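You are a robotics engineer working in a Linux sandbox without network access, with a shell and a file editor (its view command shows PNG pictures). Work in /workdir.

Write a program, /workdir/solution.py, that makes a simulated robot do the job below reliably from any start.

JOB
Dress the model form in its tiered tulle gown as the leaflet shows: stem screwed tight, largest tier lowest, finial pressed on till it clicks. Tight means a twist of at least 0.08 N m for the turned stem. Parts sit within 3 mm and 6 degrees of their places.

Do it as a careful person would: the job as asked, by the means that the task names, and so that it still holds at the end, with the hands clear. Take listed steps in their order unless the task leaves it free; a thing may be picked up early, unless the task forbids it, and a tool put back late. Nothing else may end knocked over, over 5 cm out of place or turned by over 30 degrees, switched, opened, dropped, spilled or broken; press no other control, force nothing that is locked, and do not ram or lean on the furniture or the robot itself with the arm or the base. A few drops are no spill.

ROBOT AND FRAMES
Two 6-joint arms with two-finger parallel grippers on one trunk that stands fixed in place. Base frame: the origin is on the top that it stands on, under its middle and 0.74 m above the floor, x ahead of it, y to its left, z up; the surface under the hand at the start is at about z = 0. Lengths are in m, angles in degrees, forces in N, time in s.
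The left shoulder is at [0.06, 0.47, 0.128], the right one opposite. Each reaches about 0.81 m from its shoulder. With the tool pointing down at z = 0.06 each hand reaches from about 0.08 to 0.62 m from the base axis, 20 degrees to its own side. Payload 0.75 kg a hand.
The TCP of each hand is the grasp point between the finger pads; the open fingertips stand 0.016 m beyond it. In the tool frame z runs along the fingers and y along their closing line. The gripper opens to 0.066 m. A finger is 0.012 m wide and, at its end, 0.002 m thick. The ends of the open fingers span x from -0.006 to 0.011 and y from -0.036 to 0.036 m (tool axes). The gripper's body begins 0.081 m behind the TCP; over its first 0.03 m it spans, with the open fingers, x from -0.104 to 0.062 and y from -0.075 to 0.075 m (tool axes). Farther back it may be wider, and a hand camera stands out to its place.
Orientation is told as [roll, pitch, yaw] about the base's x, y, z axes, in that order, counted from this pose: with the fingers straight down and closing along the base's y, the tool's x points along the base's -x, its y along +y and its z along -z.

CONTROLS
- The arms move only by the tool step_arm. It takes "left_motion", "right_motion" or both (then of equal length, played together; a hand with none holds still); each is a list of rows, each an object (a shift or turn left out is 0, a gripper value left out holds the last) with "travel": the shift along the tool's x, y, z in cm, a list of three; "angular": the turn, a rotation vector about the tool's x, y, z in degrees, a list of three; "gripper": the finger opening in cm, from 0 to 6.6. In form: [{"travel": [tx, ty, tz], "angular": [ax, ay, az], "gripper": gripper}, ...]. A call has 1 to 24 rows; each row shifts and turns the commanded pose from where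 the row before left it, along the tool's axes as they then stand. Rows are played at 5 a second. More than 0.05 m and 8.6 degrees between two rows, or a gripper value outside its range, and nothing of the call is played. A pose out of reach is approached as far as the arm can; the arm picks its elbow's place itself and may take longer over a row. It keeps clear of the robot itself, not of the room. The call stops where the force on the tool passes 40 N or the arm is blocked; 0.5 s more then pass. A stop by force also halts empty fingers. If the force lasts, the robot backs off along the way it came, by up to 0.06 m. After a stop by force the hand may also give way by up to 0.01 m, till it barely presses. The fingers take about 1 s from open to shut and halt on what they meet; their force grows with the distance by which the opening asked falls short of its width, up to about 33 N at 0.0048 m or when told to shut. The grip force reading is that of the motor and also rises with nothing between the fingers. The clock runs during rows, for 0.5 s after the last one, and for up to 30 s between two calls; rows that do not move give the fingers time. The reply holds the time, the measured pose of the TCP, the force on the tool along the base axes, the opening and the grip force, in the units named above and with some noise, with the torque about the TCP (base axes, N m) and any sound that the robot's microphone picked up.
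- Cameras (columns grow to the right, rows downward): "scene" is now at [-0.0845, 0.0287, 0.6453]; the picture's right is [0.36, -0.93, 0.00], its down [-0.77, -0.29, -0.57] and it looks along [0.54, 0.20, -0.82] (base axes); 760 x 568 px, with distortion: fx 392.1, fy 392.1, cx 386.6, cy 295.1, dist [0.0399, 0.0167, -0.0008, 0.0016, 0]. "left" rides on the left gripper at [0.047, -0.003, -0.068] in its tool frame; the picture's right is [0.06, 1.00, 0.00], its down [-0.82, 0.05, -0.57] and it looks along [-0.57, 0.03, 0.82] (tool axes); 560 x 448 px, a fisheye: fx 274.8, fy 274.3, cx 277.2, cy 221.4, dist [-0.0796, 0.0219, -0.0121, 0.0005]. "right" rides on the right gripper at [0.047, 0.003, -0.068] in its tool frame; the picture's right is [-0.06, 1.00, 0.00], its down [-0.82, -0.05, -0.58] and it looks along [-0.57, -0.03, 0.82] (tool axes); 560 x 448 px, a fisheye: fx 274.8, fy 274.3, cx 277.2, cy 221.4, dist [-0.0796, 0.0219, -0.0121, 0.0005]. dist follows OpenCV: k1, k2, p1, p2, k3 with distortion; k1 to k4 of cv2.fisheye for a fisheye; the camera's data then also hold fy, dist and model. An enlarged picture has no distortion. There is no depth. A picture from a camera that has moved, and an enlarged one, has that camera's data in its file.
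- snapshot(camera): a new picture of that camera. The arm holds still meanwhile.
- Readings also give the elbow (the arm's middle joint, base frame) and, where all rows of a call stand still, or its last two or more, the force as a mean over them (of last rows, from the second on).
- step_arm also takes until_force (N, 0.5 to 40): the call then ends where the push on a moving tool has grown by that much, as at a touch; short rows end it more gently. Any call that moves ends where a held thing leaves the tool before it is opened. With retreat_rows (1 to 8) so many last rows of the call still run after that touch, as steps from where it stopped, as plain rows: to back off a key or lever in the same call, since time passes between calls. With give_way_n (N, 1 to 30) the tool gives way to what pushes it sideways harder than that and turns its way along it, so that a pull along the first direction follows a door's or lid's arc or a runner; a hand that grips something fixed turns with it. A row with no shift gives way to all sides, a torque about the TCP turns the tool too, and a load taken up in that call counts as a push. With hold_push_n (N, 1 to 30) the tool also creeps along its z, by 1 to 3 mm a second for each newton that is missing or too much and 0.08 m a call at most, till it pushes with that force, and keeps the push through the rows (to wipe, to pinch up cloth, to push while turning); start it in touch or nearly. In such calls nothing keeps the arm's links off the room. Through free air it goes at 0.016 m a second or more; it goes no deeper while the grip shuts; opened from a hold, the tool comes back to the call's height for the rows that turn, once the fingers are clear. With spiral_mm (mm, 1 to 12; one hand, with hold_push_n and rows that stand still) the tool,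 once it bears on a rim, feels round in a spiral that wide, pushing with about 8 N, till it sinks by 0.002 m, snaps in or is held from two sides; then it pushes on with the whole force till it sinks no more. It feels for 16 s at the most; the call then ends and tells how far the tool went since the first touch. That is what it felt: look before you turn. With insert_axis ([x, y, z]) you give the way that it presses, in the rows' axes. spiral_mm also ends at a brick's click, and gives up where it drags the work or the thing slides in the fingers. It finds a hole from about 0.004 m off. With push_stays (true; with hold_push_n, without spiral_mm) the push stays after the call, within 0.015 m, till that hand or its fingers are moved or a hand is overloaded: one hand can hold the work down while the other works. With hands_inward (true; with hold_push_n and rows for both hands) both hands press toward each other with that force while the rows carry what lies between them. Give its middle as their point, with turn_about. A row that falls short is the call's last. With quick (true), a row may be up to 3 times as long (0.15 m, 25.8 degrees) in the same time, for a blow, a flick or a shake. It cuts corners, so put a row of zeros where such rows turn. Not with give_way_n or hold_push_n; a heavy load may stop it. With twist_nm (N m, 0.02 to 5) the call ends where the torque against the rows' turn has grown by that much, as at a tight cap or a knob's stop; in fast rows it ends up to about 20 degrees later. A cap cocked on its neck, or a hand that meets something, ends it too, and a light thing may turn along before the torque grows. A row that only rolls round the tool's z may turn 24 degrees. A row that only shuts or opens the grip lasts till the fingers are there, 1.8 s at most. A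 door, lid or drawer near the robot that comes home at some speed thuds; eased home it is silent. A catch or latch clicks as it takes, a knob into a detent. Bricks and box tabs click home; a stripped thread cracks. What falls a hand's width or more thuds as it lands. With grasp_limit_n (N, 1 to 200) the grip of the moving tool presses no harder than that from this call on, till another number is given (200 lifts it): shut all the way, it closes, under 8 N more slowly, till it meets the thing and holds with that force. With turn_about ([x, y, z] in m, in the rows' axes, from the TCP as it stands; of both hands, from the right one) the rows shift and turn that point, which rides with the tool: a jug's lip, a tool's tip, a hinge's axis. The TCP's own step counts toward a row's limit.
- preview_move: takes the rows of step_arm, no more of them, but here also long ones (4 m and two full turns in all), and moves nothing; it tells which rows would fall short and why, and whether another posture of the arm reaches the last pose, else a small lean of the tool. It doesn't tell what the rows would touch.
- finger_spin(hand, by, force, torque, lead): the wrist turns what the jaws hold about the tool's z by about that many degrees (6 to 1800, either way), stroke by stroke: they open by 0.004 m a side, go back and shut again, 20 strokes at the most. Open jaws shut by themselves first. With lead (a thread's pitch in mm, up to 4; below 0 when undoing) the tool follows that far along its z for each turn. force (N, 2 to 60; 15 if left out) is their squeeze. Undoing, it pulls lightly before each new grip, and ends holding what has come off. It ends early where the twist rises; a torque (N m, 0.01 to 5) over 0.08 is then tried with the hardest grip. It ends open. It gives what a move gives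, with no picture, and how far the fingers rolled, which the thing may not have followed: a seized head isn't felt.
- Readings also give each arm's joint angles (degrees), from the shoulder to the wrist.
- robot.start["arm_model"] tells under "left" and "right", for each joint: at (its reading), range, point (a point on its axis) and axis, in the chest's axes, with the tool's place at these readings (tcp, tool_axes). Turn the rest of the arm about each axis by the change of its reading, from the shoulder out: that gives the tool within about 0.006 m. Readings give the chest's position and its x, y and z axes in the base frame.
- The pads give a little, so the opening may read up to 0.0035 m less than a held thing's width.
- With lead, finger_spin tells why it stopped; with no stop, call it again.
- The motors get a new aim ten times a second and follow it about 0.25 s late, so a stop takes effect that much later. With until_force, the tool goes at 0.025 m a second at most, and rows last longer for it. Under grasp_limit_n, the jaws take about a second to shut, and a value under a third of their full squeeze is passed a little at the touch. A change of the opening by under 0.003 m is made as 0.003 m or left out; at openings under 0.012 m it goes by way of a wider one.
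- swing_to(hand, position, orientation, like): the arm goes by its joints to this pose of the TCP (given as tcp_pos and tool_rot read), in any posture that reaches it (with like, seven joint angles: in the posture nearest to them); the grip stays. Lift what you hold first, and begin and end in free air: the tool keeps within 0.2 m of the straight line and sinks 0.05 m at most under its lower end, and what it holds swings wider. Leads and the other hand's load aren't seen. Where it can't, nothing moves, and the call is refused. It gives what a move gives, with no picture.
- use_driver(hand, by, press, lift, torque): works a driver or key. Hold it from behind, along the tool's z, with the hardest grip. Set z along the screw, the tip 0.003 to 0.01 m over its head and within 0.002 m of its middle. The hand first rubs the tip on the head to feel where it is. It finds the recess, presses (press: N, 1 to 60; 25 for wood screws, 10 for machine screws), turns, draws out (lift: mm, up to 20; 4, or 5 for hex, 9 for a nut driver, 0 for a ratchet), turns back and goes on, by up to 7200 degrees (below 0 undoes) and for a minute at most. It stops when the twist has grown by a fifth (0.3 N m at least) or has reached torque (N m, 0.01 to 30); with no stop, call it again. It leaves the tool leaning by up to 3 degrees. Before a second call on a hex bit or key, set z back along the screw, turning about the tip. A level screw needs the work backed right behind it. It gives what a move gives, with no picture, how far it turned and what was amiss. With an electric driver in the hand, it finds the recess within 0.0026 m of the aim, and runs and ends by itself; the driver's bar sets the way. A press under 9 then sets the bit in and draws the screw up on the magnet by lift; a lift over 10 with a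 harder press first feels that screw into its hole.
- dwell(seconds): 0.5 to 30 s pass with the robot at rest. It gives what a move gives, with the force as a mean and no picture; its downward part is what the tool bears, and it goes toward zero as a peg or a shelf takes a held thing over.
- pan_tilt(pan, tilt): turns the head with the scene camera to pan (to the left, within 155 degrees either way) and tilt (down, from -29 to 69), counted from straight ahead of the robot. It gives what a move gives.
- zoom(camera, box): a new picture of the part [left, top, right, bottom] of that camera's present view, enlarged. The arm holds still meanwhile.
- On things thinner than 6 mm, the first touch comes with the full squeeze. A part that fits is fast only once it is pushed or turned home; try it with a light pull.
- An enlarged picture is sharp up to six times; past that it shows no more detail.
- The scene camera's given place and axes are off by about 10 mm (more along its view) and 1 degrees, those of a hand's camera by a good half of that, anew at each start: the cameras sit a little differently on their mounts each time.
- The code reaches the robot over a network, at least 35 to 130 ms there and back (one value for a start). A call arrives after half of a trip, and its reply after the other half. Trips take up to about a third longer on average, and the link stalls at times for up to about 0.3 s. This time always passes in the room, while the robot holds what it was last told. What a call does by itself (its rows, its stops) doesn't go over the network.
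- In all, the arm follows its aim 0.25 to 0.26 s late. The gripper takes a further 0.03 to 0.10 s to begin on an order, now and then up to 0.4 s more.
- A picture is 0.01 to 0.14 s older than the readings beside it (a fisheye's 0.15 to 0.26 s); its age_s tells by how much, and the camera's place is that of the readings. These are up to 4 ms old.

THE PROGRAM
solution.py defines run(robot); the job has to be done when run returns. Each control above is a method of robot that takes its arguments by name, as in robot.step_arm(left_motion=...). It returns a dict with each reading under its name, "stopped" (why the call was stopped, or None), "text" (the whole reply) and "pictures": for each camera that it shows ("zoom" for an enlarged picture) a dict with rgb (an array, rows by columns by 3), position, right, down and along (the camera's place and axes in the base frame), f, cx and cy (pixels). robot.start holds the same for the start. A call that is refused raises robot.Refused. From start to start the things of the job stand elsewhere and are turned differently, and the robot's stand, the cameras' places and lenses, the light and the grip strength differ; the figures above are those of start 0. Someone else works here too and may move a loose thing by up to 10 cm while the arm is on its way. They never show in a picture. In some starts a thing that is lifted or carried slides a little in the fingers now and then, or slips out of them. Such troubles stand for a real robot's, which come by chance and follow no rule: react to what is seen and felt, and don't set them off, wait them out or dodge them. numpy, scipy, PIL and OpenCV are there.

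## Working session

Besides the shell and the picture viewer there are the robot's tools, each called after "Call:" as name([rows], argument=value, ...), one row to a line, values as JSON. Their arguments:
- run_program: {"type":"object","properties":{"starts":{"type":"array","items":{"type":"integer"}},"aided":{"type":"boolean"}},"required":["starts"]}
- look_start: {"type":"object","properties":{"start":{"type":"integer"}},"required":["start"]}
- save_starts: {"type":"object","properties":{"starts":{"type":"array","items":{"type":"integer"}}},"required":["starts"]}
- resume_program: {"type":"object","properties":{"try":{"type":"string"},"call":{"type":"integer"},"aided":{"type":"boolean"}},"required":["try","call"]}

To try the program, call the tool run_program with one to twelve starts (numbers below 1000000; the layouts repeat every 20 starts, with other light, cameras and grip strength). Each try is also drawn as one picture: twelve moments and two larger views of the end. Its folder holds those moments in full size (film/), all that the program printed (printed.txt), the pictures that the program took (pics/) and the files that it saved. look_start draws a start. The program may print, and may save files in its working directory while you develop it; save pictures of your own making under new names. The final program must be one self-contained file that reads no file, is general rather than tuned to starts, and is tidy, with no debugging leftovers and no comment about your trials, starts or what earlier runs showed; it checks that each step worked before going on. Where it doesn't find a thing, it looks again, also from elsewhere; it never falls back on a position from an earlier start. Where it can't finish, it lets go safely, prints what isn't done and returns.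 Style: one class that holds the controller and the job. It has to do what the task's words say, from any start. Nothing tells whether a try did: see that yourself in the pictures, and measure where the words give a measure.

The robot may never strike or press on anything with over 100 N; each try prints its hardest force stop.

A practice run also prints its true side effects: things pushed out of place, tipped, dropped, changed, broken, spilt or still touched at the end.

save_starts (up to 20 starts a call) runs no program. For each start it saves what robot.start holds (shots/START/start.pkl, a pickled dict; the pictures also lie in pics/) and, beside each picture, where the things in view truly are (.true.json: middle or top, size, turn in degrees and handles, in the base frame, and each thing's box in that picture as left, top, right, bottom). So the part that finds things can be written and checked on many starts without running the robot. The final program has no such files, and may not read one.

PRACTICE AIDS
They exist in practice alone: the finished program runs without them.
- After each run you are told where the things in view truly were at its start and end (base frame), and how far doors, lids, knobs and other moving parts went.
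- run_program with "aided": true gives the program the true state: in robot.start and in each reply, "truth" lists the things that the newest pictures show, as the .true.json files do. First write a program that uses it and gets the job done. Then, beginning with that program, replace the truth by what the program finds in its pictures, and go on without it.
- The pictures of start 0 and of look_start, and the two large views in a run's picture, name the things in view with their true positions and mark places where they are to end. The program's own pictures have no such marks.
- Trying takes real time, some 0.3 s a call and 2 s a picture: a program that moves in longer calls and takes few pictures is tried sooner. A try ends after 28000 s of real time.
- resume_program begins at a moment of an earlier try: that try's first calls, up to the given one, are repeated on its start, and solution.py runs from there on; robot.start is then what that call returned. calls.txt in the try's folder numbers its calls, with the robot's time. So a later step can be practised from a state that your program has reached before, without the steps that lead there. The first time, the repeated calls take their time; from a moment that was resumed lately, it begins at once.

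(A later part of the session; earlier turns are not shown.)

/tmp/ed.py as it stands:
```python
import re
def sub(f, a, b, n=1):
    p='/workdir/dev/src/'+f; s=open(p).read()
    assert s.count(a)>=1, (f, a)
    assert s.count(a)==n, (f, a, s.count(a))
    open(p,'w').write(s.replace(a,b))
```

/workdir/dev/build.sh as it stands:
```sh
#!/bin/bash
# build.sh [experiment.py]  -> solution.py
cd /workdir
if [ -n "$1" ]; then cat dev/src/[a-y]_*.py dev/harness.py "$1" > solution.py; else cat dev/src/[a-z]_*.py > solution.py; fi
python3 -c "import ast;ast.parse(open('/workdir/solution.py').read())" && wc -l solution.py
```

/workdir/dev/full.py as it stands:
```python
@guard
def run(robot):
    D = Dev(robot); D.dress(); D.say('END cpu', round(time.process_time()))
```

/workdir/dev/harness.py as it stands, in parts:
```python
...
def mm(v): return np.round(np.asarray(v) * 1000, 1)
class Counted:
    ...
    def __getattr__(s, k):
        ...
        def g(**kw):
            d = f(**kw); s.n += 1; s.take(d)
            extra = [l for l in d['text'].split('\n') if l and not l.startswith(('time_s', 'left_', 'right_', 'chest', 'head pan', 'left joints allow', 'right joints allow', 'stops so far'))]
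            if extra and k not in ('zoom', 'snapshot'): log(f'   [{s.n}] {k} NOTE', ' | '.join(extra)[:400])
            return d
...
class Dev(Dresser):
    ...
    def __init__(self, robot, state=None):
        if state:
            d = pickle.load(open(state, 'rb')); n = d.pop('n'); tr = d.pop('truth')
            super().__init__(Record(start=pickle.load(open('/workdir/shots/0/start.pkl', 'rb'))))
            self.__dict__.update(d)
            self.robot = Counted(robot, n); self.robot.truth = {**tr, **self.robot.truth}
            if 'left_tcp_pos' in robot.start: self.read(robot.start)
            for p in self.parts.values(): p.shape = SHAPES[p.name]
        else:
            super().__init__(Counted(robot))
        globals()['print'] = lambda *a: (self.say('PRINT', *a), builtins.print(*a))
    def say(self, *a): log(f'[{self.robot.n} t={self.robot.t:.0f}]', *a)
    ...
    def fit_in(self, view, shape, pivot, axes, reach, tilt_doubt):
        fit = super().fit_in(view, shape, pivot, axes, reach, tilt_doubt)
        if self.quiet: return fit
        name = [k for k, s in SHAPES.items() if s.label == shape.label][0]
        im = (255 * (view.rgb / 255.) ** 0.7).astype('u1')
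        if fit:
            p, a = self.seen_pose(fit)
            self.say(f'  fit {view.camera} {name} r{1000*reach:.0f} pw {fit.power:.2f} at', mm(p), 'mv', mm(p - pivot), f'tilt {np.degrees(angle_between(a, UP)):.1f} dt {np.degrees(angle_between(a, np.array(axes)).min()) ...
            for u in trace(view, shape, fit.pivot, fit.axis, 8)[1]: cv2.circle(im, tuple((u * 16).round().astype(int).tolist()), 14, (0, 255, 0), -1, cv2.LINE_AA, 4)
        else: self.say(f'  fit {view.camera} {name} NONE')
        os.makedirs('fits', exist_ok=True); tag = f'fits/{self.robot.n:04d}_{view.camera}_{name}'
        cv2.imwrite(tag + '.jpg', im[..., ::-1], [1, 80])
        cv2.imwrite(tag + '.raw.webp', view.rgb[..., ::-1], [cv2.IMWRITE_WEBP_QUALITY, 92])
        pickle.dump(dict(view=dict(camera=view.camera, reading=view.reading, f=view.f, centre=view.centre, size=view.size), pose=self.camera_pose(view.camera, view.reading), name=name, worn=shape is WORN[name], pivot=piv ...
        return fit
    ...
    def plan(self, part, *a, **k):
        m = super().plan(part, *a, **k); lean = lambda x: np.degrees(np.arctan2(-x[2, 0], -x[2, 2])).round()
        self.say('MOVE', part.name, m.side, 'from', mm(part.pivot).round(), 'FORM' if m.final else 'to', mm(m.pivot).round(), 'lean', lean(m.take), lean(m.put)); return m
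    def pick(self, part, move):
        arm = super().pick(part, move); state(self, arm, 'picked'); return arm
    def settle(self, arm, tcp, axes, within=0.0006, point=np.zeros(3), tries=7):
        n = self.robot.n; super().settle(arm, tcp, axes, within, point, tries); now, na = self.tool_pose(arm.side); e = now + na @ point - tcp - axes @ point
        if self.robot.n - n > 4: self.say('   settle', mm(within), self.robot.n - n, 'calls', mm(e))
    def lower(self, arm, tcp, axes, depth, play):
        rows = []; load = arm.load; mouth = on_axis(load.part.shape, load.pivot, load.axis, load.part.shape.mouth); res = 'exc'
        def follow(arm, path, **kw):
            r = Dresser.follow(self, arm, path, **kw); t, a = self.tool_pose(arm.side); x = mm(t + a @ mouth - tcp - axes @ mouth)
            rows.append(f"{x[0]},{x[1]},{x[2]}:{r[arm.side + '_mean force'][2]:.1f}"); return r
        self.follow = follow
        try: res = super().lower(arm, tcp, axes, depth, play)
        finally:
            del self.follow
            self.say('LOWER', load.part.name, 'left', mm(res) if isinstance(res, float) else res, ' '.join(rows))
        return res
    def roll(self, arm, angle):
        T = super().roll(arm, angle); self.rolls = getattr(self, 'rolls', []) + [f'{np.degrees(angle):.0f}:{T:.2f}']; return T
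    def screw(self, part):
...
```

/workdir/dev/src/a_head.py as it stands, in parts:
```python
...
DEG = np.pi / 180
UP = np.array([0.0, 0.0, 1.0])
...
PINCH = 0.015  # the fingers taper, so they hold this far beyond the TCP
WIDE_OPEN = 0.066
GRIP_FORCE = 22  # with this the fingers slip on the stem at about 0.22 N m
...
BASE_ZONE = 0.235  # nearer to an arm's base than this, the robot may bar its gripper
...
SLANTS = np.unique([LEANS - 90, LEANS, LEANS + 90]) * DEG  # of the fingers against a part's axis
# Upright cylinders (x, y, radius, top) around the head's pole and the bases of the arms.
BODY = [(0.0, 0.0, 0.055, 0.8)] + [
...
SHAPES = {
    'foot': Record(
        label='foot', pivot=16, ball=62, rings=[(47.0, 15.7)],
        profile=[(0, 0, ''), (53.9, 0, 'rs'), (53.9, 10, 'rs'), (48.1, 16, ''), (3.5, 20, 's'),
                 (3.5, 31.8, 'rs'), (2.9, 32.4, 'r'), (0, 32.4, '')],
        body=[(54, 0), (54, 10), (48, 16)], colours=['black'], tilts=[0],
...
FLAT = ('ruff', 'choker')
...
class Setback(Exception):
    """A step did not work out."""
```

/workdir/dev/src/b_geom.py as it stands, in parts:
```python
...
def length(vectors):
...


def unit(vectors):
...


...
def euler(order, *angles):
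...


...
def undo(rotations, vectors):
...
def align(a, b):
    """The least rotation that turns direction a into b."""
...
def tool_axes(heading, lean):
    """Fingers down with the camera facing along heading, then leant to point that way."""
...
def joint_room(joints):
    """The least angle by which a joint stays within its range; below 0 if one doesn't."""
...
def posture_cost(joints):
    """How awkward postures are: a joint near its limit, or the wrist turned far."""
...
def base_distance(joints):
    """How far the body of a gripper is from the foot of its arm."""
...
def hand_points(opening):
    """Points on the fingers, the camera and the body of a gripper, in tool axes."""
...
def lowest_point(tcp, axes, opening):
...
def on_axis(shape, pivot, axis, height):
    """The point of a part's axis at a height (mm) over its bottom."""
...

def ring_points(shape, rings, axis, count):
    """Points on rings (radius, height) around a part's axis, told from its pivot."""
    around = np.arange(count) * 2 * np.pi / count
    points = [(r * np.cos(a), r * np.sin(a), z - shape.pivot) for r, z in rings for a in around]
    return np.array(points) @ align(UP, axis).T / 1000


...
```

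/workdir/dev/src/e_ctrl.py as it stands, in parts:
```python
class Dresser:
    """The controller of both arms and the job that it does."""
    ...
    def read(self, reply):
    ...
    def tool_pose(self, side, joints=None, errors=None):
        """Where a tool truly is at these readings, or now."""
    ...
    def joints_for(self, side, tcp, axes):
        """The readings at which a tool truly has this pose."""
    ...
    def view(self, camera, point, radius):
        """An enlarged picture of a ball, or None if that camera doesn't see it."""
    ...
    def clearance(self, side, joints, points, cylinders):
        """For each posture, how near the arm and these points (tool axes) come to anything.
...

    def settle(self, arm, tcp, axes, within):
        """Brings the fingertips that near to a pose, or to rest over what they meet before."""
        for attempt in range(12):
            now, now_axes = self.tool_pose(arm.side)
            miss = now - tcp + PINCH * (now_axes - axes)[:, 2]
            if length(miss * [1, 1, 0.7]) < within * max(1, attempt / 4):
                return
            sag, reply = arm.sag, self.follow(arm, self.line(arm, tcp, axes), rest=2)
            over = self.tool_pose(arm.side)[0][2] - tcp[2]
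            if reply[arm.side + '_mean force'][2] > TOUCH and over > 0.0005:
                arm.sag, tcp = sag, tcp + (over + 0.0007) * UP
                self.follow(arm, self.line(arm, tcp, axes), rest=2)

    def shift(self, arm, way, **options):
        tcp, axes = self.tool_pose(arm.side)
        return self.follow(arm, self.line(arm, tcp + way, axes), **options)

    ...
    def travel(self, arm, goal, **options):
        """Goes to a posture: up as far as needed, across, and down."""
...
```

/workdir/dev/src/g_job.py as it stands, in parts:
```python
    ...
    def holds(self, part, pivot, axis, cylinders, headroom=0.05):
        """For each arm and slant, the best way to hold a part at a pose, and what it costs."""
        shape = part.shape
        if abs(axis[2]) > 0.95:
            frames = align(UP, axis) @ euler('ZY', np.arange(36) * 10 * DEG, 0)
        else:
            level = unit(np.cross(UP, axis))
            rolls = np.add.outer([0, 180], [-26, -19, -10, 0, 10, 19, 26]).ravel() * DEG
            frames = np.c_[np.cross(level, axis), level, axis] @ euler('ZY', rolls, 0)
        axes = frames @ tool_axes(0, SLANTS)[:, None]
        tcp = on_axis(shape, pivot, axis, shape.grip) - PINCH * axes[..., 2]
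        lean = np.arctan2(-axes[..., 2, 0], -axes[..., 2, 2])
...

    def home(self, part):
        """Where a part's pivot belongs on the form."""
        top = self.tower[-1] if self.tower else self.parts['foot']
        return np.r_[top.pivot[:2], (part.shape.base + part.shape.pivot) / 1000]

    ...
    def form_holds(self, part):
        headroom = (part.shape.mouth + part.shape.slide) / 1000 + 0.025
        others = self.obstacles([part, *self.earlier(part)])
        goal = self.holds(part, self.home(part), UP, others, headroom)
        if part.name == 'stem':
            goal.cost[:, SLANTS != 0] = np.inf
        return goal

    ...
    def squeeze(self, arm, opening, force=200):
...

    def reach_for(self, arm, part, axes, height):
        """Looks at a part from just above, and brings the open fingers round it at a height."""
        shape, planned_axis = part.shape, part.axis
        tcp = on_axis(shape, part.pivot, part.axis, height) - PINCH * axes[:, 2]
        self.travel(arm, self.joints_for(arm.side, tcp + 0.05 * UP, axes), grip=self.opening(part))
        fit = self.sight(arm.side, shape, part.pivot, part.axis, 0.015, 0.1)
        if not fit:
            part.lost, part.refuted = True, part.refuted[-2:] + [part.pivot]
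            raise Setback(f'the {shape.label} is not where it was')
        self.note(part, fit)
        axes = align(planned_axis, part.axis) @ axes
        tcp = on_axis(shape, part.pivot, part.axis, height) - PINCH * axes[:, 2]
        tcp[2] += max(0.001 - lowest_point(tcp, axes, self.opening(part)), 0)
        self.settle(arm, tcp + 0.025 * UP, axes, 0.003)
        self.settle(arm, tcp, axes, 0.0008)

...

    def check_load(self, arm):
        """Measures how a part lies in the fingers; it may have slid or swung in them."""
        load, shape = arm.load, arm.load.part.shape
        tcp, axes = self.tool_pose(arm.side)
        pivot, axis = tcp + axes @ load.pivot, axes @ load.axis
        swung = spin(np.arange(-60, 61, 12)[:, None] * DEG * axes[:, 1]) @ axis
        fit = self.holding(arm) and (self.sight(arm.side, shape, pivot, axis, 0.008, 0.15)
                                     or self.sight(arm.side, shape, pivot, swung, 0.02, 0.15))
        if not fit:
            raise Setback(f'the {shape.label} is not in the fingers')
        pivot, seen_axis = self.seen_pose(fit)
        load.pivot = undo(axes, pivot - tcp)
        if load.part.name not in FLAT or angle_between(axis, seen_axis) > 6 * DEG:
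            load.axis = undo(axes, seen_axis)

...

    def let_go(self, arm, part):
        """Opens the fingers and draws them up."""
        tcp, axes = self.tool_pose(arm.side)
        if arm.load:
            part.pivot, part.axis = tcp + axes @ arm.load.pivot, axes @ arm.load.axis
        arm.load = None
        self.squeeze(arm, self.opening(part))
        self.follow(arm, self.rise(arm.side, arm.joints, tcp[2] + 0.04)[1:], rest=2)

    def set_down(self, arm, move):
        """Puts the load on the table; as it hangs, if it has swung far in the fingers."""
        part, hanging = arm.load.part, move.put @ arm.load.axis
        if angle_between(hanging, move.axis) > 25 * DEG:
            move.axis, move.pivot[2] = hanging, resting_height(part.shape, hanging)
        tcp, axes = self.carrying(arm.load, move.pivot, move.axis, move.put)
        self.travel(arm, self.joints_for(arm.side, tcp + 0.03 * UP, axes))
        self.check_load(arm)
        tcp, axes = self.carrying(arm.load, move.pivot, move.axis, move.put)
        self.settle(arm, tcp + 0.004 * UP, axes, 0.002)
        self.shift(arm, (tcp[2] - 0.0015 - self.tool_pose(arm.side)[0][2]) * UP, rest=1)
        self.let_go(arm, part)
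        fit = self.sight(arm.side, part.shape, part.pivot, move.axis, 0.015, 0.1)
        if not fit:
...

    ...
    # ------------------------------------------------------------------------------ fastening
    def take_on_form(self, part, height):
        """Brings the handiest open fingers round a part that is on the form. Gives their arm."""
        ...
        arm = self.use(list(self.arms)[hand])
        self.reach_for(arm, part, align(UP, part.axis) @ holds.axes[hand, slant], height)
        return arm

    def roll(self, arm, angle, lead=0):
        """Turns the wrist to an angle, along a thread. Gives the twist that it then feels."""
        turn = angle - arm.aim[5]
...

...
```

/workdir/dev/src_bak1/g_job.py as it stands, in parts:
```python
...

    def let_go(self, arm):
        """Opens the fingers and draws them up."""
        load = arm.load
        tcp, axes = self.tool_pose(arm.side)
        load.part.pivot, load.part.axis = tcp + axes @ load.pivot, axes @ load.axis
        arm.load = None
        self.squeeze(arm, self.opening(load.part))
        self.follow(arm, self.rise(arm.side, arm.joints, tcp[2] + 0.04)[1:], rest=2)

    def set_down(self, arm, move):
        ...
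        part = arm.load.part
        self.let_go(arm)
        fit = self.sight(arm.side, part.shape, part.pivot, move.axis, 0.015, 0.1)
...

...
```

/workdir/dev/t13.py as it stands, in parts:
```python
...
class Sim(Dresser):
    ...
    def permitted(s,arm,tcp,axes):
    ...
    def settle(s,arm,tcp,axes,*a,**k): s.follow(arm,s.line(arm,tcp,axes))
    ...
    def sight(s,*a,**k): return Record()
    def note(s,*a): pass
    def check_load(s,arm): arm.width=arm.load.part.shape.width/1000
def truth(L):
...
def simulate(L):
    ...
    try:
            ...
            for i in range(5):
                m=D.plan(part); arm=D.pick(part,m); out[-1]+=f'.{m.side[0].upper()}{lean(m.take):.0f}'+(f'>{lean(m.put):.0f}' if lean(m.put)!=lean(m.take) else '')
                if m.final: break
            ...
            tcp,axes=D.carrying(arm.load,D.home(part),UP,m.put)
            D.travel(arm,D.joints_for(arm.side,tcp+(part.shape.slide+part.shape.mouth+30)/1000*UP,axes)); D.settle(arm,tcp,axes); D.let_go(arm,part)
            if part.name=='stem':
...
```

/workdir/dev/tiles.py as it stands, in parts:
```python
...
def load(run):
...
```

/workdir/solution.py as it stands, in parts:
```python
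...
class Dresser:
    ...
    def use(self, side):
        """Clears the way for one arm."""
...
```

```bash
cd /workdir/dev; cat > /tmp/e2.py <<'EOF'
exec(open('/tmp/ed.py').read())
sub('a_head.py', """# Upright cylinders (x, y, radius, top) around the head's""", """ENDWISE = len(SLANTS)  # one more way to hold a short part that lies: by its two ends
# Upright cylinders (x, y, radius, top) around the head's""")
sub('b_geom.py', """def ring_points(shape, rings, axis, count):""", """def grasp(shape, slant=0):
    \"\"\"How a part is held: at which height (mm) and width, and how far beyond the TCP.\"\"\"
    if slant == ENDWISE:
        top = shape.hull[-1][1]
        return Record(height=top / 2, width=top / 1000, beyond=PINCH - 0.003)
    return Record(height=shape.grip, width=shape.width / 1000, beyond=PINCH)


def opening_for(width):
    return min(width + 0.018, WIDE_OPEN)


def grasp_point(shape, pivot, axis, grip, axes):
    \"\"\"Where the TCP is when it holds a part.\"\"\"
    return on_axis(shape, pivot, axis, grip.height) - grip.beyond * axes[..., 2]


def approaches(shape, axis):
    \"\"\"For each slant, tool axes that are turned about a part's axis in several ways.\"\"\"
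    slanted = tool_axes(0, SLANTS)[:, None]
    if abs(axis[2]) > 0.95:
        return align(UP, axis) @ euler('ZY', np.arange(36) * 10 * DEG, 0) @ slanted
    level = unit(np.cross(UP, axis))
    rolls = np.array([0, -12, 12, 180, 168, 192]) * DEG
    axes = np.c_[np.cross(level, axis), level, axis] @ euler('ZY', rolls, 0) @ slanted
    if grasp(shape, ENDWISE).width > WIDE_OPEN - 0.01:
        return axes
    headings = np.arctan2(level[1], level[0]) + np.repeat([0, np.pi], 3)
    return np.vstack([axes, [tool_axes(headings, np.tile([-33, 10, 33], 2) * DEG)]])


def ring_points(shape, rings, axis, count):""")
s=open('/workdir/dev/src/g_job.py').read()
a=s.index("        shape = part.shape\n        if abs(axis[2]) > 0.95:"); b=s.index("    def home(self, part):")
s=s[:a]+'''        shape, axes = part.shape, approaches(part.shape, axis)
        tcp = np.array([grasp_point(shape, pivot, axis, grasp(shape, slant), ways)
                        for slant, ways in enumerate(axes)])
        lean, opening = np.arctan2(-axes[..., 2, 0], -axes[..., 2, 2]), opening_for(shape.width / 1000)
        usual, steepest = (0, 11 * DEG) if part.name in FLAT else (10 * DEG, 53 * DEG)
        fits = (lean > -39 * DEG) & (lean < steepest) & (lowest_point(tcp, axes, opening) > -0.0005)
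        unusual = (lean - usual) ** 2 + 4 * abs(axes[..., 2, 1])
        unusual[ENDWISE:] += 2
        best = Record(pivot=pivot, axis=axis, cost=np.full((2, ENDWISE + 1), np.inf),
                      axes=np.zeros((2, ENDWISE + 1, 3, 3)))
        for hand, (side, arm) in enumerate(self.arms.items()):
            low = self.joints_for(side, tcp, axes)
            high = self.joints_for(side, tcp + headroom * UP, axes)
            able = (fits & (joint_room(low) > 2 * DEG) & (joint_room(high) > 0)
                    & (base_distance(low) > 0.7 * BASE_ZONE))
            if not able.any():
                continue
            room = np.zeros(lean.shape)
            room[able] = self.clearance(side, low[able], hand_points(opening), cylinders)
            costs = (unusual + 3 * np.maximum(1 - room / 0.03, 0) ** 2
                     + posture_cost(low) + 0.3 * posture_cost(high)
                     + sum(np.exp(-4 * length(low - snag) ** 2) for snag in arm.snags))
            for slant, cost in enumerate(costs):
                for k in cost.argsort():
                    if room[slant, k] > 0.007 and self.permitted(arm, tcp[slant, k], axes[slant, k]):
                        best.cost[hand, slant], best.axes[hand, slant] = cost[k], axes[slant, k]
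                        break
        return best

'''+s[b:]
open('/workdir/dev/src/g_job.py','w').write(s)
sub('g_job.py', "            goal.cost[:, SLANTS != 0] = np.inf\n", "            goal.cost[:, np.flatnonzero(SLANTS)] = np.inf\n")
s=open('/workdir/dev/src/g_job.py').read()
a=s.index("    def reach_for("); b=s.index("    def check_load(")
s=s[:a]+'''    def reach_for(self, arm, part, axes, grip):
        """Looks at a part from just above, and brings the open fingers round it."""
        shape, planned_axis, opening = part.shape, part.axis, opening_for(grip.width)
        tcp = grasp_point(shape, part.pivot, part.axis, grip, axes)
        self.travel(arm, self.joints_for(arm.side, tcp + 0.05 * UP, axes), grip=opening)
        fit = self.sight(arm.side, shape, part.pivot, part.axis, 0.015, 0.1)
        if not fit:
            part.lost, part.refuted = True, part.refuted[-2:] + [part.pivot]
            raise Setback(f'the {shape.label} is not where it was')
        self.note(part, fit)
        axes = align(planned_axis, part.axis) @ axes
        tcp = grasp_point(shape, part.pivot, part.axis, grip, axes)
        tcp[2] += max(0.001 - lowest_point(tcp, axes, opening), 0)
        self.settle(arm, tcp + 0.025 * UP, axes, 0.003)
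        self.settle(arm, tcp, axes, 0.0008)

    def pick(self, part, move):
        """Takes a part and lifts it. Gives the arm that holds it."""
        arm, grip = self.use(move.side), grasp(part.shape, move.slant)
        self.reach_for(arm, part, move.take, grip)
        self.squeeze(arm, 0, GRIP_FORCE)
        tcp, axes = self.tool_pose(arm.side)
        arm.load = Record(part=part, slant=move.slant, width=grip.width,
                          pivot=undo(axes, part.pivot - tcp), axis=undo(axes, part.axis))
        part.mark = part.fit = None
        self.shift(arm, 0.025 * UP, rest=2)
        self.check_load(arm)
        return arm

    @staticmethod
    def holding(arm):
        return abs(arm.width - arm.load.width) < 0.006

'''+s[b:]
open('/workdir/dev/src/g_job.py','w').write(s)
sub('g_job.py', """    def let_go(self, arm, part):
        \"\"\"Opens the fingers and draws them up.\"\"\"
        tcp, axes = self.tool_pose(arm.side)
        if arm.load:
            part.pivot, part.axis = tcp + axes @ arm.load.pivot, axes @ arm.load.axis
        arm.load = None
        self.squeeze(arm, self.opening(part))
""", """    def let_go(self, arm):
        \"\"\"Opens the fingers and draws them up.\"\"\"
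        tcp, axes = self.tool_pose(arm.side)
        load, arm.load = arm.load, None
        if load:
            load.part.pivot, load.part.axis = tcp + axes @ load.pivot, axes @ load.axis
        self.squeeze(arm, opening_for(max(arm.width, 0.02)))
""")
sub('g_job.py', "self.let_go(arm, part)", "self.let_go(arm)", 4)
sub('g_job.py', """    def take_on_form(self, part, height):""", """    def take_on_form(self, part, height):""")
sub('g_job.py', """        self.reach_for(arm, part, align(UP, part.axis) @ holds.axes[hand, slant], height)
""", """        grip = Record(**{**vars(grasp(part.shape)), 'height': height})
        self.reach_for(arm, part, align(UP, part.axis) @ holds.axes[hand, slant], grip)
""")
sub('g_job.py', "            self.squeeze(arm, self.opening(part))\n", "            self.squeeze(arm, opening_for(arm.width))\n")
EOF
python3 /tmp/e2.py; sed -i 's/D.let_go(arm,part)/D.let_go(arm)/g; s/arm.width=arm.load.part.shape.width\/1000/arm.width=arm.load.width/' t13.py; sed -i "s/f'.{m.side\[0\].upper()}{lean(m.take):.0f}'/f'.{m.side[0].upper()}{\"E\"*int(m.slant==ENDWISE)}{lean(m.take):.0f}'/" t13.py;  (python3 t13.py 'range(0,20,2)' > /tmp/a.txt 2>&1 & python3 t13.py 'range(1,20,2)' > /tmp/b.txt 2>&1; wait); cat /tmp/a.txt /tmp/b.txt | sort -n; grep -n "self.opening" src/*
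```

```text
0 7s room-2 pv266 ste.L-10.L-38>52.L0(l280) cag.L20 lar.L10 lar.L10 med.L30 sma.L10 sas.L10 bod.L10 ruf.L-0 cho.L-0 fin.L-10.L-38>52
1 7s room-1 pv138 ste.L-38>52.L0(l280) cag.L-0 lar.L10 lar.L10 med.R30 sma.L-0 sas.L20 bod.L20 ruf.L-0 cho.L-20 fin.L-0.L-38>52
2 6s room-2 pv278 ste.L-10.L52>-38.L0(l280) CLEAR:choker cag.L20 lar.L10 lar.L10 med.R40 sma.L10 sas.L-20 bod.L10 ruf.L-10 cho.L0 fin.L0.L-38>52
3 7s room-1 pv77 ste.L20.R52>-38.L0(l280) CLEAR:choker cag.R20 lar.L10 lar.L10 med.R30 sma.L10 sas.L-0 bod.L10 ruf.L10 cho.L0 fin.L10.L-38>52
4 3s room-1 pv33 ste.L-38>52.L0(l280) cag.L10 lar.L10 lar.L10 med.R30 sma.L10 sas.L10 bod.L20 ruf.L10 cho.L10 fin.L-38>52
5 5s room0 pv250 ste.L0.L52>-38.L0(l280) cag.L10 lar.L10 lar.L10 med.L52 sma.L20 sas.L10 bod.L10 ruf.L-0 cho.L-0 fin.L-38>52
6 8s room-2 pv356 ste.L-0.R-38>52.L0(l280) cag.R20 lar.L10 lar.L10 med.R30 sma.L-0 sas.L-10 bod.L10 ruf.L10 cho.L10 fin.L-20.L-38>52
7 7s room-2 pv360 ste.L-10.L-38>52.L0(r280) cag.R10 lar.L10 lar.L10 med.R10 sma.L20 sas.L10 bod.L20 ruf.L-30 cho.L-30 fin.L-0.L-38>52
8 7s room-2 pv514 ste.L-10.L-38>52.L-0(l280) cag.L-10 lar.L10 lar.L10 med.L20 sma.L10 sas.L-0 bod.L-0 ruf.L-10 cho.L-30 fin.L-30.L-38>52
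9 8s room-2 pv105 ste.L0.L52>-38.L0(l280) cag.L10 lar.L10 lar.L10 med.R20 sma.L10 sas.L10 bod.L20 ruf.L-30 cho.R-30 fin.L-10.L-38>52
10 8s room-2 pv109 ste.L-20.L-38>52.L0(l280) cag.L20 lar.L10 lar.L10 med.L30 sma.L-0 sas.L10 bod.L10 ruf.L10 cho.L-0 fin.L-0.L-38>52
11 6s room-2 pv165 ste.L-10.L52>-38.L0(l280) CLEAR:small cag.L10 lar.L10 lar.L10 med.L20 sma.L10 sas.L20 bod.L10 ruf.L-10 cho.L-0 fin.L-10.L-38>52
12 6s room-2 pv99 ste.L52>-38.L0(r280) cag.L10 lar.L10 lar.L10 med.R20 sma.L10 sas.L-20 bod.L-2>28.L-30>52 ruf.L-30 cho.L-30 fin.L-38>52
13 3s room-2 pv70 ste.L-38>52.L0(l280) cag.L20 lar.L10 lar.L10 med.R30 sma.L10 sas.L-0 bod.L10 ruf.L-10 cho.L-20 fin.L-38>52
14 6s room-2 pv266 ste.L-0.R-38>52.L0(l280) CLEAR:small cag.L10 lar.L10 lar.L10 med.L30 sma.L10 sas.L-0 bod.L10 ruf.L-20 cho.L10 fin.L-38>52
15 6s room-2 pv54 ste.L20.L52>-38.L0(l280) cag.L10 lar.L10 lar.L10 med.R30 sma.L-0 sas.L10 bod.L10 ruf.L10 cho.L-30 fin.L10.L-38>52
16 9s room-2 pv307 ste.LE-33>10.L20.R-38>52.L0(l280) CLEAR:small cag.L20 lar.L10 lar.L10 med.R30 sma.L10 sas.L-0 bod.L10 ruf.L10 cho.L-20 fin.L-0.L-38>52
17 6s room-3 pv208 ste.L52>-38.L0(l280) CLEAR:choker cag.L20 lar.L10 lar.L10 med.R20 sma.L-0 sas.L-30 bod.L10 ruf.L10 cho.L-10 fin.L-10.L-38>52
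18 6s room1 pv47 ste.L0.L52>-38.L0(l280) cag.L20 lar.L10 lar.L10 med.R30 sma.L-0 sas.L-0 bod.L20 ruf.L10 cho.L10 fin.L-0.L-38>52
19 7s room-1 pv274 ste.L-0.L-38>52.L-0(l280) CLEAR:small cag.R20 lar.L10 lar.L10 med.R30 sma.L10 sas.L10 bod.L10 ruf.L10 cho.L-10 fin.L10.L-38>52
```

```bash
cd /workdir/dev; python3 - <<'EOF'
p='/workdir/dev/harness.py'; s=open(p).read()
a=s.index("    def settle(self"); b=s.index("    def lower(self")
s=s[:a]+'''    def settle(self, arm, tcp, axes, within):
        rows = []
        def follow(arm, path, **kw):
            r = Dresser.follow(self, arm, path, **kw); t, a = self.tool_pose(arm.side); x = mm(t - tcp + PINCH * (a - axes)[:, 2])
            rows.append(f"{x[0]},{x[1]},{x[2]}:{r[arm.side + '_mean force'][2]:.0f}"); return r
        self.follow = follow
        try: super().settle(arm, tcp, axes, within)
        finally:
            del self.follow
            if len(rows) > 3 or any(int(r.split(':')[1]) > 7 for r in rows): self.say('   settle', mm(within), 'z', mm(tcp[2] - PINCH), ' '.join(rows))
    def follow(self, arm, path, **kw):
        q0, a0, s0 = arm.joints, arm.aim, arm.sag; r = super().follow(arm, path, **kw)
        with open('moves.txt', 'a') as f: f.write(' '.join(f'{v:.5f}' for v in np.r_[self.robot.n, arm.side == 'left', bool(arm.load), len(path), q0, a0, s0, path[-1], arm.aim, arm.joints, r.get(arm.side + '_mean force', r[arm.side + '_force'])]) + '\\n')
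        return r
'''+s[b:]
s=s.replace("r = Dresser.follow(self, arm, path, **kw)","r = Dev.follow(self, arm, path, **kw)")
s=s.replace("""    def roll(self, arm, angle):
        T = super().roll(arm, angle);""","""    def roll(self, arm, angle, lead=0):
        T = super().roll(arm, angle, lead);""").replace("[f'{np.degrees(angle):.0f}:{T:.2f}']","[f'{100*T:.0f}' if lead else '|']")
s=s.replace("k not in ('zoom', 'snapshot')","k not in ('zoom', 'snapshot', 'preview_move')")
s=s.replace("'lean', lean(m.take), lean(m.put))","'lean', lean(m.take), lean(m.put), 'END' * int(m.slant == ENDWISE))")
s=s.replace("""            for p in self.parts.values(): p.shape = SHAPES[p.name]
""","""            for p in self.parts.values(): p.shape = SHAPES[p.name]
            for a in self.arms.values(): a.__dict__.setdefault('snags', [])
            if 'ground' not in d: self.ground = self.area.points
""")
s=s.replace("""        cv2.imwrite(tag + '.raw.webp', view.rgb[..., ::-1], [cv2.IMWRITE_WEBP_QUALITY, 92])
""","""        cv2.imwrite(tag + '.raw.webp', view.rgb[..., ::-1], [cv2.IMWRITE_WEBP_QUALITY, 90, ])
""")
open(p,'w').write(s)
EOF
./build.sh dev/full.py; df -h /workdir | tail -1; du -sh /workdir/runs; free -m | head -2
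```

```text
1780 solution.py
/dev/vda        252G  3.7G   78G   5% /
1.9G	/workdir/runs
               total        used        free      shared  buff/cache   available
Mem:            3984         367        3488          13         355        3616
```

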